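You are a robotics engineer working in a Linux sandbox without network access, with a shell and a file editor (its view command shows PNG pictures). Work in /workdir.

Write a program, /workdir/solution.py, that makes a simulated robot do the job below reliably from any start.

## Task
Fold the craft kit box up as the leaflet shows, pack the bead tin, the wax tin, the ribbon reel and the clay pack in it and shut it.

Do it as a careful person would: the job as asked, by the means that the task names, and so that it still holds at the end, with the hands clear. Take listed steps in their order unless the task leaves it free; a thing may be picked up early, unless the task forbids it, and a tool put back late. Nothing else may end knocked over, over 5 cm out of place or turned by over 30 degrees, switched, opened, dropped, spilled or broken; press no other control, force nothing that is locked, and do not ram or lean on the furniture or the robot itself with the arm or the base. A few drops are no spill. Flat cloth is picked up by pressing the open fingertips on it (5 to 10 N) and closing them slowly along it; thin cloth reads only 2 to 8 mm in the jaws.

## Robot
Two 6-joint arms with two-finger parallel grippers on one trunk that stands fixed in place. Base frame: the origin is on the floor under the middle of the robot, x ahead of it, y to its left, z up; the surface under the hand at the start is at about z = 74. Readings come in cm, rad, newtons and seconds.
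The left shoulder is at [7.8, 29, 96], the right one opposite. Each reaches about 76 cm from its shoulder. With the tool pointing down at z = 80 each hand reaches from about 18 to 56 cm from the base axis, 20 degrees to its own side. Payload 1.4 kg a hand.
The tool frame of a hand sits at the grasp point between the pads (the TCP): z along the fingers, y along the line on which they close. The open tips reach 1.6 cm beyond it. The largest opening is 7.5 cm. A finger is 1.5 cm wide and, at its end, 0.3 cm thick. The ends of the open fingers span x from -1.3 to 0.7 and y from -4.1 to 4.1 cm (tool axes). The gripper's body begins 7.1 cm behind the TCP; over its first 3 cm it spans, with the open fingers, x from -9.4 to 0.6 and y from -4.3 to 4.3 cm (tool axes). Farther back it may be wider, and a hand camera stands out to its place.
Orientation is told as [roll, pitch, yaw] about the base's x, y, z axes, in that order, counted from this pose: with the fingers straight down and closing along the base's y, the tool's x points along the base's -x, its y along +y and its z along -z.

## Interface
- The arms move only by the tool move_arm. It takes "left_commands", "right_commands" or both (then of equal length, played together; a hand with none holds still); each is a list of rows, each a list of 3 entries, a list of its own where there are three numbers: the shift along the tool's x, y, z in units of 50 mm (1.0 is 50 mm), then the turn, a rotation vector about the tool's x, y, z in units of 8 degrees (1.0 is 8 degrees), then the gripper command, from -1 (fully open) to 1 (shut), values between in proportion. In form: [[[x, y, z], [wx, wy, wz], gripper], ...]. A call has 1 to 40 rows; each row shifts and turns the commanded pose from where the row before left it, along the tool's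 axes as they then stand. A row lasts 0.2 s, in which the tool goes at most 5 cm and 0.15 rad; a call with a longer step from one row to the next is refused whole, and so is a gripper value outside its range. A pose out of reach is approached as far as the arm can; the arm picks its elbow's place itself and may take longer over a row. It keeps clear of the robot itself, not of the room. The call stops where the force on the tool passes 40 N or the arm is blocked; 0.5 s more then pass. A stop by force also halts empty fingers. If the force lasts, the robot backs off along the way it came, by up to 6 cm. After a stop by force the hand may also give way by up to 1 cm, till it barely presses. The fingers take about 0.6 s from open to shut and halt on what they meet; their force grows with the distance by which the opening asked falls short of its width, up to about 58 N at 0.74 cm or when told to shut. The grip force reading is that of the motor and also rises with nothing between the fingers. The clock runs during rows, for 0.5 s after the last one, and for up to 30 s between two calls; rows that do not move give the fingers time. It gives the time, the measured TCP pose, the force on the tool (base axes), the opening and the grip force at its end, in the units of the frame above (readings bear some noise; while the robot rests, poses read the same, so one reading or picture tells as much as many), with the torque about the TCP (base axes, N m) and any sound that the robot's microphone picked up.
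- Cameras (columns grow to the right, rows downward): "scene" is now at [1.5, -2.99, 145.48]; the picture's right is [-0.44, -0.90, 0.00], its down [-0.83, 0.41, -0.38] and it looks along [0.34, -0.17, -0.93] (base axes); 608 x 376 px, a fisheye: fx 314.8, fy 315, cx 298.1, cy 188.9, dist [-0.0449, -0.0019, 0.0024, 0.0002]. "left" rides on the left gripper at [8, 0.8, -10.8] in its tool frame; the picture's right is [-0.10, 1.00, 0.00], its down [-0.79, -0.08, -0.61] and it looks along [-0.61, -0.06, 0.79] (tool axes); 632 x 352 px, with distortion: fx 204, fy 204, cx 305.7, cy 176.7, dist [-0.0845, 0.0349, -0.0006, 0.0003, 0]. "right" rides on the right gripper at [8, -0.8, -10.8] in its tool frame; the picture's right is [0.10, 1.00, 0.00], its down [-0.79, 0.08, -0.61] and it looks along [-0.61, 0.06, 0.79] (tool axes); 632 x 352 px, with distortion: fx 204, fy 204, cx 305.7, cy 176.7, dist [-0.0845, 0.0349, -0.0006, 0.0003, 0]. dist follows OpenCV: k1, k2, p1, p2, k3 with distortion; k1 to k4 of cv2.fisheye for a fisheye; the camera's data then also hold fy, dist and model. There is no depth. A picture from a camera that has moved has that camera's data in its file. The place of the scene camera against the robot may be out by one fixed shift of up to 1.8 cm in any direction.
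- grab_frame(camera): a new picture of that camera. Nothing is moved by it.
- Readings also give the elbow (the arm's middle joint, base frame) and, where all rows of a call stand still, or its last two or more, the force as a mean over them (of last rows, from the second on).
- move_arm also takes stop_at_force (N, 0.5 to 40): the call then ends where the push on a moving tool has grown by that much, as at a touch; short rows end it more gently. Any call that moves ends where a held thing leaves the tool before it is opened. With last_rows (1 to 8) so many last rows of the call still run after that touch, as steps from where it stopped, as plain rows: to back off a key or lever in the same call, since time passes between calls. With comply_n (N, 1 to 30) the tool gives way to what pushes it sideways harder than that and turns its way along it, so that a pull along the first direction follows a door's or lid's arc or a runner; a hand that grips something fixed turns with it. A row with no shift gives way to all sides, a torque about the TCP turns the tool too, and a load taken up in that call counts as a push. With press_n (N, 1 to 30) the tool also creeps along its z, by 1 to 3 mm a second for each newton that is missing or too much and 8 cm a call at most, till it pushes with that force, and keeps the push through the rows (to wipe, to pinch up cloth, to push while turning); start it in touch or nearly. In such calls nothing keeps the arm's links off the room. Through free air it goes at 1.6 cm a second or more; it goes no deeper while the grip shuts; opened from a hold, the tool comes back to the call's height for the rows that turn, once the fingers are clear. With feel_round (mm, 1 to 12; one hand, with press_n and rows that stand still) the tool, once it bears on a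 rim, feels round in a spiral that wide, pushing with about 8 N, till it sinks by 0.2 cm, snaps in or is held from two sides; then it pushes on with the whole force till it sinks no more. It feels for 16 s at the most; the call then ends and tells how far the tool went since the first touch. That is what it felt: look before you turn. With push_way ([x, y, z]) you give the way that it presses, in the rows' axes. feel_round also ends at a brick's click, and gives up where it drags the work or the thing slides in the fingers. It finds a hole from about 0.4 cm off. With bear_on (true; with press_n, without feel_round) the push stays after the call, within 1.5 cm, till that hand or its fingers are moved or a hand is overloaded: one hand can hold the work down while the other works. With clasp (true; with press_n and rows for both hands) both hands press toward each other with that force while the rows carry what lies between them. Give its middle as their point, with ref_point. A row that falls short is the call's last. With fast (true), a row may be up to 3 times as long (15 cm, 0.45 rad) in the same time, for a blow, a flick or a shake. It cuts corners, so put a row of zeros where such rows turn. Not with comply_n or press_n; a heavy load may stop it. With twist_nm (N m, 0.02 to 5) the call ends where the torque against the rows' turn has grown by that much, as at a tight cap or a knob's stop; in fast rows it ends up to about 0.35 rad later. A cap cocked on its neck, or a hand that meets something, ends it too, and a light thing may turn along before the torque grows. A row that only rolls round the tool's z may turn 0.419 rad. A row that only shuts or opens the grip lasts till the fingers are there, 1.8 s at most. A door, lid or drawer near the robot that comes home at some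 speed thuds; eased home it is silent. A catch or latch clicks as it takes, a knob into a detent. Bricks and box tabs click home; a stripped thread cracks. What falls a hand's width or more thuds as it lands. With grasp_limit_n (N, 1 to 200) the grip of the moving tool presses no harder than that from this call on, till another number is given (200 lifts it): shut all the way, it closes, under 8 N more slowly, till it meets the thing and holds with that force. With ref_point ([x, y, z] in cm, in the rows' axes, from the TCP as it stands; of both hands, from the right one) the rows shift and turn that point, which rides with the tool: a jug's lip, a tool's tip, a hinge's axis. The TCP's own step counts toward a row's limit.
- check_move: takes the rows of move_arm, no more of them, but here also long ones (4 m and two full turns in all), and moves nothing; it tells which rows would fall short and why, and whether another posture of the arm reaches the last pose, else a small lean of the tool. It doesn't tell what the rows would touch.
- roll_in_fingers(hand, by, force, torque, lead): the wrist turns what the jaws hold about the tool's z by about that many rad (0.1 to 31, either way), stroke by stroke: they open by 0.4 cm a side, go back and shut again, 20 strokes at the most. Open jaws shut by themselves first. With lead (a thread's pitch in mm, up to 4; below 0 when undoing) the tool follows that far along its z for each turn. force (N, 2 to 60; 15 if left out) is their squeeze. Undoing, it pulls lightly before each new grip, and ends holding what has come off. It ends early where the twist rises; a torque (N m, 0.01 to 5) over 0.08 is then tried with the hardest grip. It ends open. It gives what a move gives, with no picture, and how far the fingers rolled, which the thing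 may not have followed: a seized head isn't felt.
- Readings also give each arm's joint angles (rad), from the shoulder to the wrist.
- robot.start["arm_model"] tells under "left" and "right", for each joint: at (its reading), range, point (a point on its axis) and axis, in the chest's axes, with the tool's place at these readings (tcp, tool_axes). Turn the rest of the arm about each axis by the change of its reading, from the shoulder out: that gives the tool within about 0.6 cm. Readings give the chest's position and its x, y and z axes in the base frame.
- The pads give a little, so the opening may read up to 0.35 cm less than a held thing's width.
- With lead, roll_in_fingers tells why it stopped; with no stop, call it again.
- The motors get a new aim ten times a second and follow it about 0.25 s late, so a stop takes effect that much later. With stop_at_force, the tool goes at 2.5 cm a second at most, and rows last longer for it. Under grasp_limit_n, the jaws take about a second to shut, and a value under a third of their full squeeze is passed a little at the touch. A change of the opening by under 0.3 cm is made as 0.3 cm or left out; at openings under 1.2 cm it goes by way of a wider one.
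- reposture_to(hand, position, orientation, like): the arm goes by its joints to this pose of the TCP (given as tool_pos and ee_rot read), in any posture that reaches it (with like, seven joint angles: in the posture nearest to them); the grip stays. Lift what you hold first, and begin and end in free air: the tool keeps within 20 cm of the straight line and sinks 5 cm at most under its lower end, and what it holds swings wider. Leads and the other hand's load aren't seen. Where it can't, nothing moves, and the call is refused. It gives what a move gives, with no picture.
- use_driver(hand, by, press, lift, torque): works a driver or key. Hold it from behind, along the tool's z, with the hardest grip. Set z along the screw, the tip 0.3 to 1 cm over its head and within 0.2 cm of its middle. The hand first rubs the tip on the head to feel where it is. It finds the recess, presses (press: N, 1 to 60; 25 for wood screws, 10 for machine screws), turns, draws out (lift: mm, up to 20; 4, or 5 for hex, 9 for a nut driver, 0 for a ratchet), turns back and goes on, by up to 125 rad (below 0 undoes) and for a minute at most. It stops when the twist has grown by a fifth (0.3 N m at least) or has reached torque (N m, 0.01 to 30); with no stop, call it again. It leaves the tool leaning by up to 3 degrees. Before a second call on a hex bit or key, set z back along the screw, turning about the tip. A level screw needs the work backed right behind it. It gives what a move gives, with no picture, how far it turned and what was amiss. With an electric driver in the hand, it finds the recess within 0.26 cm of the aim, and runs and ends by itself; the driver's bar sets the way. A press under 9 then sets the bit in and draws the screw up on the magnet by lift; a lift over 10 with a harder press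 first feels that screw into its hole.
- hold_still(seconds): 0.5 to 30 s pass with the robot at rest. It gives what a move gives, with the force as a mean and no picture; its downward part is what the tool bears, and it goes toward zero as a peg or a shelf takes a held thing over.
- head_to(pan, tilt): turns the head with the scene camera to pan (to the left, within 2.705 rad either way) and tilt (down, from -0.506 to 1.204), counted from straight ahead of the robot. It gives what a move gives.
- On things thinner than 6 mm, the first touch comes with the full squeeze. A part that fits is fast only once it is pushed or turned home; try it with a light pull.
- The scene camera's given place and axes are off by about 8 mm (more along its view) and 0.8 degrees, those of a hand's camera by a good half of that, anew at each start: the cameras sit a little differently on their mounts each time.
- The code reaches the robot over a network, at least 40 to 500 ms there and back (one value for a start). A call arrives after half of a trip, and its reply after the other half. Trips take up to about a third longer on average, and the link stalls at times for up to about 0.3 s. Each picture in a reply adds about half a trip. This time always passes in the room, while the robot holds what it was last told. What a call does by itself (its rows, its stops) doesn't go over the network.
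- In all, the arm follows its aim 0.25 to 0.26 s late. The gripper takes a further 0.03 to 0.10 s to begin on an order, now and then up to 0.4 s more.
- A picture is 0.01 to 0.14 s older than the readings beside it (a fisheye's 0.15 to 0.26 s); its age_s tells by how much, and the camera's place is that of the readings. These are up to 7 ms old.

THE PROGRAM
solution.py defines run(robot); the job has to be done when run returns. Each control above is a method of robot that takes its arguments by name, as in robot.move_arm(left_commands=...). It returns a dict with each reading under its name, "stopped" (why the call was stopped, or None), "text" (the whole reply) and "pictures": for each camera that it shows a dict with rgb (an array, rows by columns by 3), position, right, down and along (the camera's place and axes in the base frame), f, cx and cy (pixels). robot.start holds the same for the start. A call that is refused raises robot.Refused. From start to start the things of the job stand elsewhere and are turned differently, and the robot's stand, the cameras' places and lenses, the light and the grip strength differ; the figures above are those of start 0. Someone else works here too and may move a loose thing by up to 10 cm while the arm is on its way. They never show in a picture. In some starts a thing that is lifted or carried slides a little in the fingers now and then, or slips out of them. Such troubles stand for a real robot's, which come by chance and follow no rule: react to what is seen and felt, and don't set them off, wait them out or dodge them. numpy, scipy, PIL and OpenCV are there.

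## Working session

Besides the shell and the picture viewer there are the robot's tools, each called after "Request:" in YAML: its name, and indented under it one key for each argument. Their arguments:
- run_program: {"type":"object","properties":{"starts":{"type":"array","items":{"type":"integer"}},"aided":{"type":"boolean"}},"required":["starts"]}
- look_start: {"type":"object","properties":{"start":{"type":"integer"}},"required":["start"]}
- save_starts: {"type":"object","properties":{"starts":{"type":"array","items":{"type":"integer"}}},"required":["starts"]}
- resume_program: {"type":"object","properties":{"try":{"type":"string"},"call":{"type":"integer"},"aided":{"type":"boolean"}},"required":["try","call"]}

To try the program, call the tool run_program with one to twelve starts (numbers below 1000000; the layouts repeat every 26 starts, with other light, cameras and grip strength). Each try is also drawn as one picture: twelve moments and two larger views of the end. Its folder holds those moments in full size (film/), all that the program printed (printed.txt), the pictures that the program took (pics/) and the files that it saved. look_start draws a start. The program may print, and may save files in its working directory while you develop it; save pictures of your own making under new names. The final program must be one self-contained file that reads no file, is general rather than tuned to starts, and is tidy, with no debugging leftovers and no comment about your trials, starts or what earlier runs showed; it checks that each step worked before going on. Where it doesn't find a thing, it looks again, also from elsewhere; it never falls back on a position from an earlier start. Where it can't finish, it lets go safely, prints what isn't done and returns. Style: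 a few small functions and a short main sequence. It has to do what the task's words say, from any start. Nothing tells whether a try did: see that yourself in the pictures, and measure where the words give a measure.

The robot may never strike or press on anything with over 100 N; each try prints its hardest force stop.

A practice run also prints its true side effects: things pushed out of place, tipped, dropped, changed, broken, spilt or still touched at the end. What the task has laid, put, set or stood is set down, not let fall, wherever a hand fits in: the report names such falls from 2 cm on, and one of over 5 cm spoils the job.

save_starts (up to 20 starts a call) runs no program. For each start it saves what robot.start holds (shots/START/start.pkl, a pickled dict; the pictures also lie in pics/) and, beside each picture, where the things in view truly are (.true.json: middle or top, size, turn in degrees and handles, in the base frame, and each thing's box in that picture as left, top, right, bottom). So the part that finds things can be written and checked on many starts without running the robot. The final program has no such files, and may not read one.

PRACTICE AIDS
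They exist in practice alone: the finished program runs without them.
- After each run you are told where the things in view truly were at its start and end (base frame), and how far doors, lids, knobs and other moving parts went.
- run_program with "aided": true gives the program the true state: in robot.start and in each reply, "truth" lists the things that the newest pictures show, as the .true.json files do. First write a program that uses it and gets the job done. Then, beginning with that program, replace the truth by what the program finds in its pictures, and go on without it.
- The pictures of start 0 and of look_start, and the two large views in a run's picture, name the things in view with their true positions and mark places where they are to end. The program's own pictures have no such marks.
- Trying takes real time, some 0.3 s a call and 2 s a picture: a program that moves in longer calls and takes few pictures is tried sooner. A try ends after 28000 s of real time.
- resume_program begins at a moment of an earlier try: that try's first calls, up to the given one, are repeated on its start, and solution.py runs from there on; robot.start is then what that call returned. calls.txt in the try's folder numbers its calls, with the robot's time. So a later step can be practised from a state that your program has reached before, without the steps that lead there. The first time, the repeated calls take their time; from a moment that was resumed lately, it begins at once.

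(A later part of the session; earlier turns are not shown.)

```bash
cd /workdir && cat dev/p5_2ears.py dev/p5_3front.py dev/p5_6shut.py
```

```text
# ---------------------------------------------------------------- the ears

# Each ear with its side (1 left) and its end of the box (1 back).
EARS = {'left front ear': (1, -1), 'left back ear': (1, 1), 'right back ear': (-1, 1), 'right front ear': (-1, -1)}


def leant(towards, degrees):
    return Rotation.from_rotvec(np.cross(Z, towards) * np.radians(degrees)).as_matrix()


@lru_cache
def ear_sweeps(s, e):
    """The shut fingers push an ear round by its foot; pushed higher up, it would tip its wall in and jam."""
    angles = np.radians([0, 25, 50, 75, 100, 125])
    outward = np.array([(e * np.sin(a), s * np.cos(a), 0) for a in angles])
    path = [vec(e * (7.32 + 4 * np.cos(a)), s * (8.9 - 3.2 * np.sin(a)), 1.5 + 0.4 * np.sin(min(a, 1.57))) for a in angles] + 0.6 * outward
    start, blade = path[0] + 2.8 * outward[0], np.array(list(product((-0.8, 3.6), (-1.25, 1.25), [3.6])))
    spots = [(start + 6 * Z, 0, 0), (start, 0, 0), *zip(path, range(6), (0, 3, 4, 4, 4, 3)), (path[3], 3, 0), (path[2], 2, 0), (path[2] + 6 * Z, 2, 0)]
    options = []
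    for leans in ((0, 0), (15, 0), (30, 0), (15, 15), (30, 15), (30, 30)):
        leaning = np.array([leant(n, lean) for n, lean in zip(outward, np.interp(angles, (0.9, 1.8), leans))])
        for spin, (pitch, heading) in product(range(0, 360, 30), [(0, 0), *product((15, 30), range(0, 360, 60))]):
            R = leaning @ pose(pitch, yaw=spin - heading, heading=heading)
            ahead = np.maximum(-np.einsum('aij,bj,ai->ab', R, blade, outward).min(1), 0)
            if (cost := ahead @ (18, 18, 12, 3, 1, 8) + 0.1 * (sum(leans) + pitch)) < 30:
                options.append((cost, [Box(0, 0, 0).way(at, R[i], 0, -push * outward[i]) for at, i, push in spots], (spin, pitch, heading, leans)))
    return Moves(options)


@lru_cache
def ear_presses(s, e):
    """The open jaws slide along the side wall and shut the ear against it, so that it springs back to a right angle."""
    outline = np.array([(x, 0, h) for h in np.arange(0, 5, 0.25) for x in (-1, 1 + h)])
    steps = [(-4, 3.6, 6.4, 8), (-4, 3.6, 6.4, 1.7), (0, 3.6, 6.4, 1.6), (2.4, 3.3, 5.6, 1.5), (3.6, 2.4, 3.4, 1.5), (4.5, 1.5, 1.9, 1.5),
             (5, 1.35, 1.5, 1.5), (3, 3, 4.6, 1.5), (-1, 3.6, 6, 1.5), (-2, 3.6, 6, 8)]
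    options = []
    for flip, pitch in product((0, 180), range(-40, 41, 10)):
        edge = outline @ pose(pitch, yaw=flip).T
        lead = (-e * edge[edge[:, 2] < 3.1, 0]).max()
        options.append((4 * lead, [Box(0, 0, 0).way(vec(e * (7.32 - along + lead), s * (8.8 - inside + width / 2), z), pose(pitch, yaw=flip), width)
                                   for along, inside, width, z in steps], (flip, pitch)))
    return Moves(options)


def push_ear(job, ear, plan, guesses):
    ways = job.approach(plan, alone=False)
    job.sight.expect(guesses=[{ear: a} for a in guesses], place=0.4, **{ear: 9, SIDES[EARS[ear][0]]: 3})
    plan.arm.go(*ways[:7], still=2 * (ways[0].width > 0), grasp_limit_n=200)
    plan.arm.go(*ways[7:])
    job.look(plan.arm)


def ear_parts(box, ear):
    s, e = EARS[ear]
    return [ear_sweeps(s, e)] * bool(box.angles[ear] <= 45) + [ear_presses(s, e)], wall_grips(box.moved(), [-s], (-3, 0, 3), (5, 20), push=12)


def fold_ear(job, ear):
    def work():
        parts, grips = ear_parts(job.box, ear)
        hold, *plans = job.arrange(*parts, helper=grips)
        job.take(hold)
        if job.box.angles[ear] <= 45:
            push_ear(job, ear, plans[0], range(-10, 90, 15))
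        if job.box.angles[ear] > 45:
            push_ear(job, ear, plans[-1], range(40, 110, 15))
            job.overfolds[ear] += 1
        else:
            job.blame()
        job.let_go(hold.arm)
        job.sight.expect(place=0.4, **{SIDES[hold.notes[0]]: 3})

    job.complete(f'the {ear} is not folded in', lambda: job.box.angles[ear] >= 84 - 4 * job.overfolds[ear], work, 9)


def fold_ears(job):
    ears = [ear for ear in EARS if job.box.angles[ear] < 84 - 4 * job.overfolds[ear] or not job.overfolds[ear]]
    while ears:
        ears.sort(key=lambda ear: -share_out(job.rig, job.room, job.box, *ear_parts(job.box, ear))[0])
        fold_ear(job, ears.pop())


# ---------------------------------------------------------------- the front: wall, top and inner wall

TILT = 18
CHAIN = 'front', 'top', 'inner'
# The box's tilt, the three creases, where the finger bears on the inner wall, the share of the hand's lean, its opening, its push and lift.
RAISE = [(18, -3, 5, 4, 17.7, 1, 0, 1.5, 1), (18, 12, 5, 4, 17.7, 1, 0, 1.5, 1.2), (18, 28, 5, 4, 17.7, 1, 0, 1.5, 1),
         (14, 44, 5, 4, 17.7, 1, 0, 1.5, 0.5), (9, 58, 5, 4, 17.7, 1, 0, 1.5, 0), (0, 75, 8, 5, 16.2, 1, 0, 2, 0)]
ROLL = [(0, 91, 10, 8, 16.4, 1, 0, 3, 0), (0, 91, 30, 8, 16.4, 1, 3, 4, 0), (0, 91, 50, 8, 16.4, 1, 6, 4, 0), (0, 91, 70, 8, 16.4, 1, 6.5, 4, 0),
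        (0, 91, 88, 8, 16.4, 0.8, 6, 4, 0), (0, 91, 92, 28, 16.4, 0.5, 4.4, 5, 0), (0, 91, 92, 50, 16.3, 0.3, 3.4, 5, 0)]
# The creases as they may come to rest.
SPRUNG = [dict(zip(CHAIN, angles)) for angles in ((0, 0, 0), (25, 5, 5), (50, 10, 3), (52, 45, 2), (18, 50, 30), (52, 57, 36), (90, 80, 100))]


class Roller:
    """Jaws across the front: one finger lifts the three panels by their edge and rolls them over the ears.

    If they are curled from an earlier try, the other finger lifts the front wall."""

    def __init__(self, box, flip, v, slant, lean):
        self.box, self.flip, self.v, self.slant, self.lean = box, flip, v, slant, lean
        self.now = np.array([box.angles[panel] for panel in CHAIN])
        self.curled = self.now[1:].sum() > 68

    def hand(self, lean):
        return turn(1, -lean) @ turn(0, self.slant) @ turn(2, 90 * self.flip)

    def bearing(self, tilt, front, top, inner, r, share, width, push, lift):
        angles = np.maximum((front, top, inner), self.now - 4)
        shape = self.box.folded(tilt, **dict(zip(CHAIN, angles)))
        off = vec(-0.6, -0.8 * self.flip, -0.5) if r > 17 else finger(width, -self.flip)
        return shape.way(shape.on('inner', -r, self.v, -CARD / 2), self.hand(share * self.lean + tilt), width,
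                         shape.frame('inner')[0] @ vec(lift, 0, push), off)

    def propping(self, front, r, lean, width, push):
        shape = self.box.folded(front=front)
        return shape.way(shape.on('front', -r, self.v, -CARD / 2), self.hand(lean), width, (push, 0, 0), finger(width, self.flip))

    def raising(self):
        """The box's tilts and the hand's ways while the front comes up."""
        front = self.now[0]
        if self.curled:
            steps = (-0.3, 0), (0.3, 2), (0.7, 3), (1, 4)
            tilts, ways = [0] * 4, [self.propping(max(front + (91 - front) * t, 10), 11.3, 48, OPEN, push) for t, push in steps]
        else:
            rows = RAISE if front < 25 else [(0, a, 0, 0, *RAISE[4][4:]) for a in np.linspace(front, max(front, 62), 3)] + RAISE[5:]
            tilts, ways = [row[0] for row in rows], [self.bearing(*row) for row in rows]
        back, under = (2.5, 0) if self.curled else (4.2, 2)
        lead = [ways[0]._replace(at=ways[0].at + self.box.R @ vec(-u, 0, z), force=np.zeros(3)) for u, z in ((back, 6), (back, -under), (0.5, -under))]
        return tilts, lead + ways

    def rolling(self):
        ways = [self.bearing(*row) for row in ROLL]
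        return [self.propping(91, 11.3, 45, 5.2, 4), self.propping(91, 10.2, 26, 4.7, 4)] + ways[-2:] if self.curled else ways

    def astride(self, lean, width, z=1.8, push=0):
        return self.box.way(vec(-7.8 + width / 2, self.v, z), self.hand(lean), width, (0, 0, -push))


def rollers(box):
    options = []
    for flip, v, slant, lean in product((1, -1), (0, -3, 3), range(-30, 41, 10), (30, 20)):
        roller = Roller(box, flip, v, slant, lean)
        ways = roller.raising()[1] + roller.rolling() + [roller.astride(-4, 1)]
        options.append((abs(v) + (30 - lean) / 2 + abs(slant - 15 * flip) / 5, ways, (flip, v, slant, lean)))
    return Moves(options)


def raise_front(job, holder, worker, roller):
    """One hand tips the box's front up, so that the other gets under the edge, and then holds the box down."""
    grip, (tilts, ways) = holder.way._replace(force=np.zeros(3)), roller.raising()
    held = [carried(grip, roller.box, roller.box.folded(tilt)) for tilt in tilts]
    holder.go(grip, held[0])
    worker.go(*ways[:3])
    job.rig.play({holder: held, worker: ways[3:]}, step=0.7)
    holder.go(grip._replace(force=-18 * Z))
    job.sight.expect(guesses=[dict(front=88 if roller.curled else 70, top=roller.now[1] + 6), {}], place=0.7, front=8, top=5, inner=5)
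    job.look(worker, holder)
    if job.box.angles['front'] < 40:
        raise Halted('the front has not come up')
    roller.box = roller.box.moved(job.box.x, job.box.y, job.box.yaw)


@contextmanager
def held_by(holder):
    """A panel that springs out of the jaws stops both hands; the holder then presses down again, and the work goes on."""
    try:
        yield
    except Slipped:
        holder.go(holder.way)


def roll_over(holder, arm, roller):
    extra = np.zeros(3)
    for way in roller.rolling():
        with held_by(holder):
            arm.go(way._replace(force=way.force + 0.7 * extra), grasp_limit_n=20)
            arm.insist()
            extra = arm.way.force - way.force


def lock(holder, arm, roller):
    """Squeezes the double wall and rocks it, till the tabs ride over the floor into their slots."""
    for _ in range(3):
        with held_by(holder):
            arm.go(roller.astride(6, min(arm.way.width, 3.4), 1.2), roller.astride(6, 2.2, 1.2), still=2, grasp_limit_n=200)
            break
    if arm.width() > 3:
        raise Halted('the inner wall has not come down')
    for lean in (12, 15, 18):
        arm.go(roller.astride(6, 1.8)._replace(width=0), still=2, grasp_limit_n=200)
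        arm.go(roller.astride(lean, 1.5)._replace(width=0), step=0.5)
        arm.go(roller.astride(-4, 1.1, push=4)._replace(width=0), step=0.5)
        if arm.width() < 1.05:
            break


def right_side_wall(job, s, arm):
    """Pinches a side upright, where the crease's friction then keeps it, so that its ears stand level."""
    plan = wall_grips(job.box.moved(), [s], (-3, 0, 3), (-4,)).best([arm], [job.box], job.room)
    if plan.cost < 100:
        job.take(plan)
        job.let_go(arm)


def roll_front(job):
    if job.box.angles['front'] < 25:
        fold_ears(job)
    shape = job.box.moved()
    passed = [shape.folded(front=91, top=top, inner=8) for top in (10, 30, 50, 70)]
    hold, roll = job.arrange(rollers(shape), helper=wall_grips(shape, SIDES, (2, 3.5, 5), (0,), 18, [(0, [TILT])], passed))
    right_side_wall(job, -hold.notes[0], roll.arm)
    job.take(hold)
    job.approach(roll, alone=False)
    roller, job.overfolds['top'] = Roller(job.box, *roll.notes), 0
    try:
        raise_front(job, hold.arm, roll.arm, roller)
        roll_over(hold.arm, roll.arm, roller)
        lock(hold.arm, roll.arm, roller)
    finally:
        job.sight.expect(guesses=SPRUNG, place=1, front=8, top=10, inner=10)
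    job.let_go(roll.arm)
    job.let_go(hold.arm)


def presses(u):
    """Shut fingers press down at the height of the walls."""
    return Moves([(abs(v) / 2 + abs(pitch) / 4 + abs(askew) / 8,
                   [Box(0, 0, 0).way(vec(u, v, z), pose(pitch, yaw=flip, heading=askew), 0, (0, 0, -push))
                    for z, push in ((10, 0), (6.5, 0), (5.1, 18), (6, 0), (10, 0))], None)
                  for v, pitch, flip, askew in product((0, -4, 4), (-15, 0, 15), (0, 180), range(-45, 46, 15))])


def press(job, plan, **expected):
    ways = job.approach(plan)
    job.sight.expect(place=0.4, **expected)
    plan.arm.go(*ways[:3], still=3)
    plan.arm.go(*ways[3:], step=2)


def seat_tabs(job):
    """Presses on the top of the double wall, so that the tabs click home."""
    job.overfolds['top'] += 1
    press(job, *job.arrange(presses(-7.1)), guesses=SPRUNG[-2:], front=3, top=5, inner=5)


def fold_front(job):
    """If the press brings no clicks, the tabs stand beside their slots, and the inner wall is rolled again."""
    up = lambda: job.box.angles['front'] > 80
    job.complete('the front wall is not locked', lambda: up() and job.rig.clicks > 1,
                 lambda: seat_tabs(job) if up() and not job.overfolds['top'] else roll_front(job), 10)


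# ---------------------------------------------------------------- shutting the lid

# The creases of the back and of the lid, how far from its crease the lid is pushed (beyond 14: by its edge), and how hard.
SWING = [(45, 0, 15, 0.3), (60, 1, 15, 0.5), (75, 3, 15, 0.8), (88, 6, 15, 1), (90, 18, 11.5, 1.5), (90, 32, 9, 2), (90, 45, 7, 2.5), (90, 58, 7, 3)]
HOME = [(90, 81, 11, 0), (90, 90, 11, 14)]
# The creases of the lid and of the tuck, and the pushes on them: the tuck is bent, and then goes down behind the front wall.
TUCK_IN = [(58, 42, 3, 0), (58, 52, 3, 1.5), (58, 68, 3, 3), (59, 85, 3.5, 4.5), (61, 106, 4, 5),
           (66, 108, 4, 5), (72, 108, 5, 5), (77, 106, 12, 5), (83, 106, 16, 4)]
BENDING, LOWERING = slice(-11, -6), slice(-7, -2)
# The corners of the shut fingers at their end and a little behind it.
END, FLANK = (np.array(list(product((x, 0.7), (-y, y), [z]))) for x, y, z in ((-1.3, 0.3, 1.6), (-3.7, 0.85, -0.8)))


def swing(box):
    """The rows of SWING from where the lid stands."""
    back, lid = box.angles['back'], box.angles['lid']
    rows = [(max(row[0], back), max(row[1], min(lid, 58)), *row[2:]) for row in SWING if sum(row[:2]) > min(back + lid + 5, 140)]
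    return [(back, lid, rows[0][2], 0)] + rows


def lid_push(R, shape, r, push, drag=0):
    """The flank of the shut fingers pushes the lid by its edge or its tuck, or their end pushes its face and drags it forward."""
    at, axes = shape.on('lid', 12.45 + min(r, 14.3), 0, -CARD / 2), shape.frame('lid')[0]
    corners, towards = (FLANK, vec(-1, 0, 0)) if r > 14 else (END, axes[:, 2])
    if r > 14:
        u, _, z = shape.on('tuck', 30.8, 0) - at
        at[0] += max(u + z * overhang(R), 0)
    return Box(0, 0, 0).way(at, R, 0, axes @ (drag, 0, push), corners[np.argmax(corners @ (R @ DOWN).T @ towards)])


def overhang(R):
    return 0.23 * abs(R[0, 1]) - R[0, 2] / R[2, 2]


def lid_pushes(box):
    """The drag on the lid keeps the box from sliding off under the push on the tuck."""
    rows = swing(box) + [(90, lid, 7, push, against / 2) for lid, _, push, against in TUCK_IN[:1] * 2 + TUCK_IN] + HOME
    shapes, options = [(box.folded(back=back, lid=lid), *rest) for back, lid, *rest in rows], []
    for heading, pitch, first, last in product(range(-90, 91, 30), (-12, 0, 12, 24), (-15, 0, 15), (0, 12, 24)):
        turns = turn(1, np.interp([sum(row[:2]) for row in rows], (45, 130), (first, last))) @ pose(pitch, heading=heading)
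        ways = [lid_push(R, *shape) for shape, R in zip(shapes, turns)]
        start = ways[0]._replace(at=ways[0].at + vec(2.5, 0, 0))
        cost = 60 * max(overhang(turns[0]) - 0.25, 0) + 0.15 * (abs(pitch) + abs(last - 12))
        options.append((cost, [start._replace(at=start.at + 8 * Z), start] + ways, (heading, pitch, first, last)))
    return Moves(options)


def tuck_guides(box):
    """Shut fingers keep the box from sliding while the lid swings up, and then steer the tuck in behind the front wall."""
    edges = [(box.folded(back=90, lid=lid, tuck=tuck).on('tuck', 30.8, 0, -CARD / 2), push) for lid, tuck, _, push in TUCK_IN]
    aside = (-12, edges[0][0][2] - 3, 22, 0)
    steps = [(-11, 11, 22, 0), (-10, 3.6, 35, 0)] + [(-8.2, 3.6, 35, 0)] * len(swing(box)) + [(-12, 4, 35, 0), aside]
    steps += [(min(u - 0.3, -5.7), max(z - 3, 5.2 if u > -6.3 else 6.5), 22, push) for (u, _, z), push in edges] + [aside] * len(HOME)
    return Moves([(abs(slant) / 5, [box.way(vec(u, 0, z), turn(1, -lean) @ turn(0, slant) @ turn(2, 90 * flip), 0, (push, 0, 0))
                                    for u, z, lean, push in steps], (flip, slant)) for flip, slant in product((1, -1), range(-30, 31, 10))], abreast=True)


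def swing_up(job, guide, push):
    """Swings the lid up till it is seen to stand as it should; gives how much higher than planned that takes the hand."""
    guide.arm.go(*job.approach(guide)[1:3], grasp_limit_n=200)
    *ways, last = job.approach(push, alone=False)[1:BENDING.start]
    push.arm.go(*ways)
    rise = sag = 0
    for _ in range(4):
        rise += 0.18 * np.clip(sag, -6, 6)
        push.arm.go(raised(last, rise))
        job.sight.expect(job.box.folded(back=90, lid=58), place=0.6, back=3, lid=4, tuck=8)
        job.look(guide.arm, push.arm)
        if abs(sag := job.box.angles['back'] + job.box.angles['lid'] - 146) < 3.5:
            break
    return rise


def tuck_in(job, guide, push, rise):
    """The tuck is in when the lid goes down; if it stays high, the tuck stands on the wall and is bent again."""
    guiding, pushing, part, start = guide.at(job.box), push.at(job.box), BENDING, job.box
    pushing[:LOWERING.start + 2] = [raised(way, rise) for way in pushing[:LOWERING.start + 2]]
    guide.arm.go(*guiding[part.start - 2:part.start])
    for _ in range(3):
        job.rig.play({guide.arm: guiding[part], push.arm: pushing[part]}, step=0.7)
        job.sight.expect(job.box.folded(back=90, lid=61, tuck=102), place=0.7, lid=4, tuck=8)
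        job.look(guide.arm, push.arm)
        if np.linalg.norm(job.box.origin - start.origin) > 2.5:
            break
        guiding, part = guide.at(job.box), slice(LOWERING.start, LOWERING.start + 1)
        more = 1.5 * np.clip((guiding[part][0].at - guide.arm.point()) @ job.box.R[:, 0], 0, 1.5) * job.box.R[:, 0]
        job.rig.play({guide.arm: [way._replace(force=way.force + more) for way in guiding[LOWERING]], push.arm: pushing[LOWERING]}, step=0.7)
        if push.arm.miss()[2] > 1.8:
            raise Halted('the hand has slid off the lid')
        if push.arm.miss()[2] > -0.6:
            return
    job.rig.play({guide.arm: [guiding[BENDING.start - 1]], push.arm: [raised(pushing[BENDING.start], 1.5)]})
    raise Halted('the tuck does not go in')


def press_home(job, guide, push):
    """The lid is let go between two presses, in case the tuck has caught on a supply."""
    free = guide.arm.way._replace(force=np.zeros(3))
    job.rig.play({guide.arm: [free], push.arm: [push.arm.way._replace(force=-16 * Z)]})
    guide.arm.go(guide.at(job.box)[-1])
    push.arm.go(lifted(push.arm.way, 0), lifted(push.arm.way, 6.8))
    job.sight.expect(job.box.folded(back=88, lid=86, tuck=90), place=1, back=2, lid=4, tuck=4)
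    job.look(guide.arm, push.arm)
    push.arm.go(*push.at(job.box)[-len(HOME):], still=3)
    push.arm.go(lifted(push.arm.way, 0), lifted(push.arm.way, 14))


def close_lid(job):
    """The box is given room behind it, since it slides that way under the push on the tuck."""
    shape = job.box.moved()
    plans = job.arrange(lid_pushes(shape), helper=tuck_guides(shape), shapes=[shape.folded(back=0, lid=90, tuck=0)])
    try:
        tuck_in(job, *plans, swing_up(job, *plans))
        press_home(job, *plans)
    finally:
        job.sight.expect(guesses=[dict(back=55, lid=50, tuck=60), dict(back=90, lid=75, tuck=100), dict(back=87, lid=91, tuck=88)],
                         place=0.8, back=3, lid=6, tuck=6)


def shut_lid(job):
    def press_lid():
        job.overfolds['lid'] += 1
        press(job, presses(-4.5).best(job.rig.arms, [job.box], job.room), lid=4, tuck=4)

    angle = lambda: job.box.angles['back'] + job.box.angles['lid']
    job.complete('the lid is not shut', lambda: angle() > (176.5 if job.overfolds['lid'] else 178),
                 lambda: press_lid() if angle() > 167 else close_lid(job), 7)
    job.park(*job.rig.arms)
```

```bash
cd /workdir && sed -n '/== down/,$p' runs/069_start5012/log.txt | grep -v "look " | cut -c1-150; echo; sed -n '/== down/,$p' runs/069_start5030/log.txt | grep -v "look " | cut -c1-150
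```

```text
== down c427 t1042 real 1260
   slide l0 55,24,229 43,18,249 43,19,249
 pick c441 bead tin l20 45.0,4.8 True w4.7 dz0.5 F4
   close True 3.1,2.9
 lay c451 bead tin l4 3.70,3.25 h-0 True dz0.1 F4
   lies bead True 3.2,2.9 3.2,2.9,1.2
 pick c459 wax tin r13 45.0,4.2 True w4.1 dz-0.1 F3
   close True -2.9,-3.2
 lay c468 wax tin r4 -2.00,-3.25 h180 True dz0.5 F3
   lies wax  True -2.0,-3.3 -1.8,-3.5,1.2
 pick c476 ribbon reel l24 30.0,4.6 True w4.9 dz0.3 F3
   close True 3.9,-2.9
 lay c485 ribbon reel l2 3.70,-3.25 h135 True dz0.4 F4
   lies ribb True 3.8,-3.0 3.7,-3.4,1.2
 draw c491 [61.  -0.4 75.4] [-3.6  1.7  0. ] true 61.7,0.3,74.5 y160
 draw c497 [60.9  0.1 74.2] [-3.7  1.6  0. ] true 60.9,0.6,74.5 y160
 draw c500 [60.5 -0.4 66.9] [-3.8  1.3 -0. ] true 60.9,0.6,74.5 y160
   slide l0 42,18,255 40,18,245 39,18,244
   plans l17:(-2.0,3.25,0)
 pick c514 clay pack l48 45.0,3.8 True w3.8 dz0.4 F6
   close True -2.1,3.1
 lay c526 clay pack l17 -2.00,3.25 h180 True dz0.4 F6
   lies clay True -2.2,3.0 -1.7,2.5,2.1
   items 3.1,3.2,1.2 -1.8,-3.2,1.2 3.6,-3.3,1.2 -1.7,2.5,2.1
== pack c529 t1259 real 1470
   seen 24.3+0.0
   slide l0 35,20,262 40,9,262 40,9,263
   plans l0:(1,0) r2:(90,0,15,24)
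 swung c551 [39.9 9.8 y-98] B90 L57 lw95 rbe90
 tucked c557 #135 39.7,10.0,260.5 [39.5 10.5 y-99] B87 L88 tk106
 shut c568 t1335 #137 [39.3 11.1 y-99] L94 tk86
   seen 88.8+90.8
== shut c570 t1345 real 1582
last [39.3 11.1 y-99] 
end real 1583

== down c460 t1031 real 1331
   slide l1 31,18,-52 37,12,-22 37,12,-20
 pick c475 clay pack r3 20.0,3.8 True w3.8 dz-0.2 F3
   close True -2.0,-2.9
 lay c484 clay pack r0 -2.00,-3.25 h90 True dz-0.0 F4
   lies clay True -2.1,-3.1 -1.9,-3.3,1.2
 pick c492 ribbon reel r0 10.0,4.6 True w4.9 dz-0.1 F3
   close True 4.2,-3.2
 lay c501 ribbon reel r2 3.70,-3.25 h-0 True dz0.2 F4
   lies ribb True 4.3,-3.2 4.0,-3.3,1.2
 pick c509 bead tin r2 20.0,4.8 True w4.7 dz-0.0 F5
   close True 4.2,3.8
 lay c518 bead tin r2 3.70,3.25 h45 True dz0.1 F5
   lies bead True 3.8,3.5 4.0,3.6,1.2
 pick c527 wax tin r3 20.0,4.2 False w3.0 dz-0.0 F2
   HALTED c527 the wax tin is misse
 pick c538 wax tin l7 38.0,4.2 True w4.1 dz0.7 F6
   TEXT 540 left hand out of reach, approached as far as the arm can: row 2 (row 2: the arm would meet the other arm; short by 1.8 cm and 0.0 rad)
   TEXT 543 left hand out of reach, approached as far as the arm can: row 1 (row 1: the arm would meet the other arm; short by 3.6 cm and 0.017 rad)
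   TEXT 546 left hand out of reach, approached as far as the arm can: row 1 (row 1: the arm would meet the other arm; short by 3.6 cm and 0.017 rad)
 lay c549 wax tin l1 -2.00,3.25 h-15 False dz0.7 F6
 pick c557 wax tin l7 38.0,4.2 True w4.1 dz0.7 F6
   TEXT 559 left hand out of reach, approached as far as the arm can: row 1 (row 1: the arm would meet the other arm; short by 0.6 cm and 0.0 rad)
   TEXT 562 left hand out of reach, approached as far as the arm can: row 1 (row 1: the arm would meet the other arm; short by 3.2 cm and 0.017 rad)
   TEXT 565 left hand out of reach, approached as far as the arm can: row 1 (row 1: the arm would meet the other arm; short by 2.8 cm and 0.017 rad)
 lay c568 wax tin l1 -2.00,3.25 h-15 False dz0.7 F6
   TEXT 573 left hand out of reach, approached as far as the arm can: row 2 (row 2: the arm would meet the other arm; short by 1.1 cm and 0.0 rad)
 pick c573 wax tin l7 30.0,4.2 False w7.5 None
   HALTED c573 a pose is out of rea
   TEXT 581 left hand out of reach, approached as far as the arm can: row 1 (row 1: the arm would meet the other arm; short by 0.7 cm and 0.0 rad)
 pick c581 wax tin l7 30.0,4.2 False w7.5 None
   HALTED c581 a pose is out of rea
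   TEXT 589 left hand out of reach, approached as far as the arm can: row 1 (row 1: the arm would meet the other arm; short by 0.9 cm and 0.0 rad)
 pick c589 wax tin l7 30.0,4.2 False w7.5 None
   HALTED c589 a pose is out of rea
   TEXT 597 left hand out of reach, approached as far as the arm can: row 1 (row 1: the arm would meet the other arm; short by 0.7 cm and 0.0 rad)
 pick c597 wax tin l7 30.0,4.2 False w7.5 None
   HALTED c597 a pose is out of rea
   TEXT 605 left hand out of reach, approached as far as the arm can: row 1 (row 1: the arm would meet the other arm; short by 0.6 cm and 0.0 rad)
 pick c605 wax tin l7 30.0,4.2 False w7.5 None
   HALTED c605 a pose is out of rea
   TEXT 613 left hand out of reach, approached as far as the arm can: row 1 (row 1: the arm would meet the other arm; short by 0.8 cm and 0.0 rad)
 pick c613 wax tin l7 30.0,4.2 False w7.5 None
   HALTED c613 a pose is out of rea
 pick c623 wax tin l7 30.0,4.2 True w4.1 dz0.7 F5
   close True -2.1,3.3
 lay c632 wax tin l0 -2.00,3.25 h-30 True dz0.2 F7
   lies wax  True -2.9,3.3 -3.0,3.1,1.2
   items 4.0,3.6,1.2 -3.0,3.1,1.2 4.0,-3.3,1.2 -1.9,-3.5,1.2
== pack c635 t1373 real 1625
   seen 22.3+-0.1
   slide l2 37,12,-21 40,9,-81 40,9,-81
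   plans l13:(1,30) r5:(60,0,15,24)
 swung c661 [41.5 8.8 y-82] B90 L52 lbe90
   blame r 0.1,0.8,1.4,0.9,1.3,0.5
   HALTED c677 the tuck does not go
   seen 51.9+42.6
   slide l2 42,4,-67 37,9,-77 37,8,-77
   plans l19:(1,10) r4:(60,12,0,24)
 swung c707 [37.8 8.9 y-77] B83 L66 tk67 lw92
 tucked c713 #170 36.9,8.4,-77.5 [38.1 8.9 y-77] B87 L89 tk105
 shut c724 t1535 #172 [37.6 9.2 y-79] L92 tk87 LS90
   seen 88.9+90.8
== shut c726 t1543 real 1858
last [37.6 9.2 y-79] 
end real 1858
```

```bash
cd /workdir && for s in 5026 5027 5015 5039; do echo "--- $s"; sed -n '/== ears/,/== front/p' runs/069_start$s/log.txt | grep -v "look " | cut -c1-130; done
```

```text
--- 5026
== ears c218 t518 real 688
   plans l1:(1,87,[18]) r4:(1,-3,20,30)
 raised c237 #54 43.8,9.2,43.9 80,4,-2 [43.9 9.2 y45 t3] F66 T6 I5 B-3 LS92 lfe89 lw2
   blame r 0.7,0.2,2.6,-0.2,1.2,-1.6
   HALTED c263 a hand has strayed
   plans l1:(1,87,[18]) r7:(1,0,30,30)
 raised c290 #59 43.7,9.1,45.7 76,45,15 [44.1 9.3 y46] F76 T55 I1 B0 LS90
 lock c322 t696 #60 [44.1 9.3 y47] F14 T66 I-1 LS84 lfe85 rfe85
   plans l1:(1,87,[18]) r6:(1,0,30,30)
 raised c341 #64 43.6,9.2,46.2 42,59,10 [44.1 9.6 y47] F25 T84 I2 LS89
 lock c371 t784 #65 [44.1 9.6 y47] F13 T71 I0 LS84 RS80 rfe83
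   blame r 0.6,0.3,2.3,0.2,1.0,-1.8
   plans l1:(1,87,[18]) r7:(1,0,30,30)
 raised c390 #69 44.2,10.1,48.8 75,62,13 [44.3 10.1 y49] F79 LS90 lfe89 rfe91
   STOP 405 stopped in row 1 (right hand): the held thing left the tool; the commanded pose is now the measured one
   TEXT 411 heard: click, click
 lock c415 t866 #70 [44.4 10.1 y49] F90 T82 I97 RS89
== front c415 t866 real 1179
--- 5027
== ears c267 t586 real 803
   slide r0 45,12,-24 40,15,-34 41,15,-34
   plans r8:(-1,87,[18]) l14:(1,0,-30,20)
 raised c294 #70 41.4,14.7,-37.2 72,10,4 [40.6 15.3 y-37] F72 T7 I6 LS79 lfe85 RS88
   STOP 307 stopped in row 1 (left hand): the held thing left the tool; the commanded pose is now the measured one
   STOP 309 stopped in row 5 (left hand): the held thing left the tool; the commanded pose is now the measured one
 lock c319 t689 #71 [40.8 15.3 y-38] F52 T51 I58 LS81 lfe83 RS81
   plans r2:(-1,87,[18]) l10:(1,0,-30,30)
 raised c338 #75 42.1,14.1,-40.9 84,51,51 [41.1 14.6 y-39] F86 T44 I52 lfe105 RS92
 lock c356 t758 #76 [41.6 14.6 y-41] F52 T50 I62 LS83 lfe83 RS81
   blame l -0.3,0.6,2.2,0.3,0.6,0.4
   plans r2:(-1,87,[18]) l8:(1,0,-20,30)
 raised c375 #80 42.9,13.6,-42.9 81,52,50 [41.8 14.1 y-41 t3] F82 T44 I57 B-2 lfe101 RS92
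 lock c393 t829 #81 [42.2 14.5 y-42] F90 T76 I102 B0 LS89 lfe90 RS88
   TEXT 397 heard: click, click
 seat_tabs c400 t846 #83 [42.2 14.5 y-42] T81 I98
   blame l 0.4,0.6,1.7,0.8,1.6,-0.4
== front c400 t846 real 1169
--- 5015
== ears c239 t544 real 745
   slide r0 46,9,-21 43,9,-31 44,9,-32
   slide r0 44,9,-32 40,9,-32 41,10,-33
   plans r2:(-1,87,[18]) l33:(1,0,-30,30)
 raised c273 #62 42.3,10.2,-36.1 71,9,4 [44.1 9.7 y-36] F70 T7 I6 LS78 lfe84 RS87
   STOP 283 stopped in row 5 (left hand): the held thing left the tool; the commanded pose is now the measured one
 lock c293 t660 #63 [44.5 9.8 y-38] F52 T45 I61 LS82 lfe81 RS80 rfe89
   slide r2 43,10,-38 46,9,12 46,10,13
   plans l5:(1,87,[18]) r4:(1,-3,20,30)
 raised c319 #69 46.5,10.0,14.2 51,54,54 [48.1 9.8 y14] F78 T41 I56 LS92 lfe89 rfe100
 lock c341 t746 #70 [48.0 9.3 y13] F90 T73 I106 LS90 RS88 rfe90
   TEXT 345 heard: click, click
 seat_tabs c348 t763 #72 [48.0 9.3 y13] T83 I96
   blame l 0.5,0.7,1.5,0.9,1.6,0.7
== front c348 t763 real 1059
--- 5039
== ears c282 t604 real 806
   slide l3 30,16,21 43,12,41 43,12,42
   plans l3:(1,87,[18]) r4:(1,-3,20,30)
 raised c309 #72 45.4,12.8,44.7 62,8,4 [46.3 13.5 y44] F63 T7 I6 LS92 lfe89 RS73 rfe80
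   blame r 0.8,0.3,2.5,-0.2,1.2,-1.5
   HALTED c333 a hand has strayed
 lock c342 t717 #73 [45.9 12.9 y42] F53 T49 I61 LS83 lfe82 RS83 rfe82
   plans l4:(1,87,[18]) r9:(1,0,30,30)
 raised c360 #77 44.8,13.0,42.9 78,60,44 [46.2 13.3 y44] F84 T43 I57 LS92 lfe90 rfe105
   STOP 368 stopped in row 5 (right hand): the held thing left the tool; the commanded pose is now the measured one
   blame r 0.7,0.6,2.3,-0.6,1.0,-1.6
   HALTED c374 a hand has strayed
 lock c383 t798 #78 [46.4 12.6 y43] F90 T78 I101 LS89 RS89 rfe90
   TEXT 386 heard: click, click
 seat_tabs c389 t809 #80 [46.4 12.6 y43] T88 I91
   blame l 0.7,0.6,1.7,0.8,1.6,-1.7
== front c389 t809 real 1095
```

```bash
cd /workdir && awk '$1>=519 && $1<=583' runs/069_start5030/moves.txt | cut -c1-140; grep -c APART runs/069_start5030/log.txt; head -1 runs/069_start5030/log.txt; grep -l "meet the other" runs/06[3-9]*/log.txt
```

```text
519 r rows 20 t1151.0 at 28.6,-28.1,98.2 miss -0.4,-0.1,0.2 lead -0.5,0.0,-0.1 1 deg want 0,0,0 F 1,0,0 w5.7/5.7 g0 [38.0 12.5 y-21] 
521 r rows 19 t1156.8 at 34.3,-27.6,84.2 miss -0.1,-0.2,-0.4 lead -0.2,0.0,-0.5 1 deg want 0,0,0 F 0,0,1 w7.5/7.5 g0 [38.0 12.5 y-21] 
523 r rows 5 t1158.7 at 34.0,-27.3,78.2 miss -0.5,-0.3,-0.4 lead -0.1,0.1,-0.4 0 deg want 0,0,0 F -0,-0,1 w7.5/7.5 g0 [38.0 12.5 y-21] 
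524 r rows 2 t1159.7 at 34.0,-27.4,76.9 miss -0.4,-0.1,-0.3 lead -0.2,-0.1,-0.5 1 deg want 0,0,0 F -0,0,-1 w7.5/7.5 g0 [38.0 12.5 y-21] 
525 r rows 5 t1161.4 at 34.1,-27.5,74.5 miss -0.8,-0.0,-0.4 lead -0.2,-0.4,-0.7 1 deg want 0,0,-2 F 0,1,2 w7.5/7.5 g0 [38.0 12.5 y-21] 
526 r rows 5 t1167.4 at 34.3,-27.6,74.5 miss -0.6,-0.1,-0.4 lead -0.5,-0.3,-0.6 1 deg want 0,0,-2 F 0,1,4 w0.0/0.0 g32 [38.0 12.5 y-21] 
527 r rows 9 t1170.0 at 35.1,-25.8,80.6 miss 0.3,-0.4,0.1 lead 0.3,0.6,0.8 1 deg want 0,0,0 F 0,-1,-0 w3.0/3.0 g0 [38.0 12.5 y-21] 
529 r rows 2 t1172.1 at 35.0,-26.2,80.7 miss -0.2,-0.0,-0.0 lead 0.1,0.0,0.0 0 deg want 0,0,0 F 0,1,0 w7.5/7.5 g0 [38.0 12.5 y-21] 
530 r rows 3 t1173.3 at 35.5,-26.1,86.1 miss 0.3,0.0,0.1 lead 0.0,0.0,0.8 0 deg want 0,0,0 F 1,0,-0 w7.5/7.5 g0 [38.0 12.5 y-21] 
531 r rows 20 t1178.0 at 28.8,-27.9,98.2 miss -0.2,0.1,0.2 lead 0.1,-0.1,0.7 1 deg want 0,0,0 F 0,1,-1 w7.5/7.5 g0 [38.0 12.5 y-21] 
533 l rows 22 t1184.2 at 36.5,-17.3,86.3 miss -0.4,-0.2,-0.0 lead 0.5,-0.5,-0.4 1 deg want 0,0,0 F -2,1,0 w7.5/7.5 g0 [38.0 12.5 y-21] 
535 l rows 7 t1186.5 at 37.4,-20.6,78.0 miss -0.4,0.5,-0.5 lead -0.3,-0.5,-0.8 1 deg want 0,0,0 F -1,1,0 w7.5/7.5 g0 [38.0 12.5 y-21] 
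536 l rows 2 t1187.5 at 37.9,-21.7,77.6 miss 0.0,-0.2,0.6 lead -0.2,-0.4,-1.0 1 deg want 0,0,0 F -1,2,1 w7.5/7.5 g0 [38.0 12.5 y-21] 
537 l rows 7 t1189.6 at 38.0,-22.0,75.1 miss -0.0,-0.0,1.2 lead -0.7,0.4,-3.0 2 deg want 0,0,-2 F -3,5,6 w7.5/7.5 g0 [38.0 12.5 y-21] 
538 l rows 5 t1193.4 at 38.1,-22.6,75.1 miss 0.1,-0.6,1.2 lead -0.7,0.9,-3.1 3 deg want 0,0,-2 F -3,5,6 w4.1/0.0 g10 [38.0 12.5 y-21] 
539 l rows 4 t1194.8 at 37.2,-20.8,77.8 miss -0.6,0.3,-0.7 lead 0.0,-0.0,1.1 1 deg want 0,0,0 F 2,-1,-0 w4.1/0.0 g10 [38.0 12.5 y-21] 
540 l rows 19 t1196.0 at 37.6,-21.3,81.0 miss 0.8,-34.9,2.3 lead -1.3,35.3,-3.0 40 deg want 0,0,0 F -0,-0,-2 w4.1/0.0 g10 [38.0 12.5 y-21] 
541 l rows 5 t1197.6 at 37.6,-21.8,81.4 miss -0.1,0.1,-0.0 lead 0.1,-0.1,0.0 0 deg want 0,0,0 F 0,0,-1 w4.1/0.0 g10 [38.0 12.5 y-21] 
542 l rows 1 t1198.5 at 37.6,-21.8,81.4 miss -0.1,0.1,-0.0 lead 0.1,-0.1,0.0 0 deg want 0,0,0 F -0,-0,-1 w4.1/0.0 g10 [38.0 12.5 y-21] 
543 l rows 19 t1199.4 at 37.5,-21.2,81.0 miss 0.7,-34.7,2.3 lead -1.2,35.2,-3.0 40 deg want 0,0,0 F -0,-1,-1 w4.1/0.0 g10 [38.0 12.5 y-21] 
544 l rows 5 t1201.0 at 37.6,-21.8,81.5 miss -0.0,0.0,0.0 lead 0.0,0.0,-0.0 0 deg want 0,0,0 F 0,-1,-0 w4.1/0.0 g11 [38.0 12.5 y-21] 
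545 l rows 1 t1201.9 at 37.6,-21.8,81.5 miss -0.0,-0.0,0.0 lead 0.0,0.0,-0.1 0 deg want 0,0,0 F -0,-0,-0 w4.1/0.0 g10 [38.0 12.5 y-21] 
546 l rows 19 t1202.8 at 37.5,-21.2,81.0 miss 0.7,-34.8,2.4 lead -1.2,35.3,-3.0 40 deg want 0,0,0 F 0,-0,-1 w4.1/0.0 g10 [38.0 12.5 y-21] 
547 l rows 5 t1204.5 at 37.7,-21.8,81.6 miss 0.0,-0.0,0.0 lead -0.0,0.0,-0.0 0 deg want 0,0,0 F 0,0,-0 w4.1/0.0 g10 [38.0 12.5 y-21] 
548 l rows 3 t1205.8 at 37.8,-21.2,79.9 miss 0.0,-0.1,1.4 lead -0.1,0.6,-3.0 2 deg want 0,0,0 F -0,0,1 w4.1/0.0 g10 [38.0 12.5 y-21] 
549 l rows 11 t1208.9 at 38.0,-21.4,79.7 miss 0.3,-0.3,1.2 lead -0.4,0.8,-0.8 1 deg want 0,0,0 F 2,-2,-1 w7.5/7.5 g0 [38.0 12.5 y-21] 
550 l rows 24 t1214.3 at 29.1,28.0,98.4 miss 0.1,-0.0,0.4 lead -1.0,0.2,-0.3 3 deg want 0,0,0 F 0,-0,1 w7.5/7.5 g0 [38.0 12.5 y-21] 
552 l rows 20 t1220.1 at 36.8,-16.9,88.0 miss -0.1,-0.4,1.7 lead 0.2,-0.4,-2.1 1 deg want 0,0,0 F -2,1,-0 w7.5/7.5 g0 [38.0 12.5 y-21] 
554 l rows 7 t1222.4 at 37.7,-20.9,80.5 miss 0.2,-0.2,2.0 lead -0.7,0.1,-3.3 2 deg want 0,0,0 F -0,-0,1 w7.5/7.5 g0 [38.0 12.5 y-21] 
555 l rows 2 t1223.4 at 37.9,-21.5,79.1 miss 0.3,-0.4,2.0 lead -0.4,-0.2,-2.4 1 deg want 0,0,0 F -1,2,0 w7.5/7.5 g0 [38.0 12.5 y-21] 
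556 l rows 9 t1225.8 at 37.9,-21.9,75.2 miss 0.3,-0.5,2.7 lead -0.9,0.8,-4.5 4 deg want 0,0,-2 F -1,5,6 w7.5/7.5 g0 [38.0 12.5 y-21] 
557 l rows 5 t1229.7 at 37.7,-22.3,75.1 miss 0.1,-0.9,2.7 lead -0.8,1.2,-4.5 4 deg want 0,0,-2 F -2,4,5 w4.1/0.0 g10 [38.0 12.5 y-21] 
558 l rows 5 t1231.3 at 37.1,-20.9,79.2 miss -0.5,-0.2,0.8 lead 0.0,0.4,-0.2 1 deg want 0,0,0 F 0,-0,-1 w4.1/0.0 g10 [38.0 12.5 y-21] 
559 l rows 19 t1232.2 at 37.3,-21.0,81.3 miss 0.6,-34.6,2.7 lead -1.1,35.1,-3.4 41 deg want 0,0,0 F 0,-0,-1 w4.1/0.0 g9 [38.0 12.5 y-21] 
560 l rows 5 t1233.9 at 37.5,-21.6,82.2 miss -0.0,0.0,0.3 lead 0.0,-0.0,-0.3 0 deg want 0,0,0 F 0,-0,-0 w4.1/0.0 g11 [38.0 12.5 y-21] 
561 l rows 1 t1234.7 at 37.5,-21.6,82.2 miss -0.0,0.0,0.3 lead 0.0,-0.0,-0.3 0 deg want 0,0,0 F -0,0,-2 w4.1/0.0 g9 [38.0 12.5 y-21] 
562 l rows 18 t1235.6 at 37.3,-21.0,81.7 miss 0.6,-34.5,3.0 lead -1.1,35.0,-3.7 41 deg want 0,0,0 F 0,-0,-1 w4.1/0.0 g9 [38.0 12.5 y-21] 
563 l rows 5 t1237.3 at 37.5,-21.6,82.2 miss 0.0,-0.0,0.0 lead -0.0,0.0,-0.0 0 deg want 0,0,0 F -0,0,-1 w4.1/0.0 g10 [38.0 12.5 y-21] 
564 l rows 1 t1238.1 at 37.5,-21.6,82.3 miss 0.0,-0.0,0.1 lead -0.0,0.0,-0.0 0 deg want 0,0,0 F -0,-0,-1 w4.1/0.0 g10 [38.0 12.5 y-21] 
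565 l rows 18 t1239.0 at 37.3,-21.0,81.8 miss 0.6,-34.6,3.1 lead -1.1,35.1,-3.8 41 deg want 0,0,0 F -0,-0,-0 w4.1/0.0 g10 [38.0 12.5 y-21] 
566 l rows 5 t1240.7 at 37.5,-21.6,82.3 miss 0.0,0.0,0.0 lead -0.0,-0.0,-0.0 0 deg want 0,0,0 F 0,0,-1 w4.1/0.0 g10 [38.0 12.5 y-21] 
567 l rows 4 t1242.2 at 37.8,-20.9,80.2 miss 0.2,-0.2,1.8 lead -0.2,0.7,-3.4 3 deg want 0,0,0 F 1,0,1 w4.1/0.0 g10 [38.0 12.5 y-21] 
568 l rows 11 t1245.5 at 37.9,-21.0,79.8 miss 0.4,-0.3,1.3 lead -0.5,0.7,-1.0 2 deg want 0,0,0 F 1,-2,-1 w7.5/7.5 g0 [38.0 12.5 y-21] 
569 l rows 24 t1251.0 at 28.7,27.8,98.7 miss -0.3,-0.2,0.7 lead -0.5,0.4,-0.6 3 deg want 0,0,0 F 1,0,0 w7.5/7.5 g0 [38.0 12.5 y-21] 
571 l rows 22 t1257.2 at 37.2,-18.1,87.8 miss 0.0,-0.5,2.3 lead 0.1,-0.3,-2.7 1 deg want 0,0,0 F -2,3,0 w7.5/7.5 g0 [38.0 12.5 y-21] 
573 l rows 6 t1258.5 at 37.5,-18.5,86.4 miss -0.2,1.4,7.9 lead 0.2,-2.0,-8.4 2 deg want 0,0,0 F -1,1,-0 w7.5/7.5 g0 [38.0 12.5 y-21] 
575 l rows 2 t1260.3 at 37.6,-19.1,86.9 miss 0.0,-0.1,0.1 lead -0.0,0.1,-0.1 0 deg want 0,0,0 F 1,-1,1 w7.5/7.5 g0 [38.0 12.5 y-21] 
576 l rows 1 t1261.2 at 37.6,-19.1,86.8 miss 0.0,-0.1,0.1 lead -0.0,0.1,-0.1 0 deg want 0,0,0 F 0,-1,1 w7.5/7.5 g0 [38.0 12.5 y-21] 
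577 l rows 22 t1266.2 at 28.5,28.0,98.2 miss -0.5,0.0,0.2 lead -0.3,0.2,-0.0 1 deg want 0,0,0 F -0,0,0 w7.5/7.5 g0 [38.0 12.5 y-21] 
579 l rows 22 t1272.4 at 37.1,-17.8,85.7 miss -0.1,-0.2,0.1 lead 0.2,-0.5,-0.5 1 deg want 0,0,0 F -2,2,-1 w7.5/7.5 g0 [38.0 12.5 y-21] 
581 l rows 6 t1273.5 at 37.2,-18.1,85.4 miss -0.4,2.1,6.9 lead 0.4,-2.6,-7.4 1 deg want 0,0,0 F -3,2,0 w7.5/7.5 g0 [38.0 12.5 y-21] 
583 l rows 2 t1275.4 at 37.3,-18.6,85.7 miss -0.0,-0.1,-0.0 lead 0.0,0.0,0.0 0 deg want 0,0,0 F 0,1,0 w7.5/7.5 g0 [38.0 12.5 y-21] 
0
room [ 36.1 -20.6  54.6] [ 53.8  48.8 -15. ] [42.0 11.6 y8] 
runs/063_start19/log.txt
runs/064_start45/log.txt
runs/069_start5030/log.txt
```

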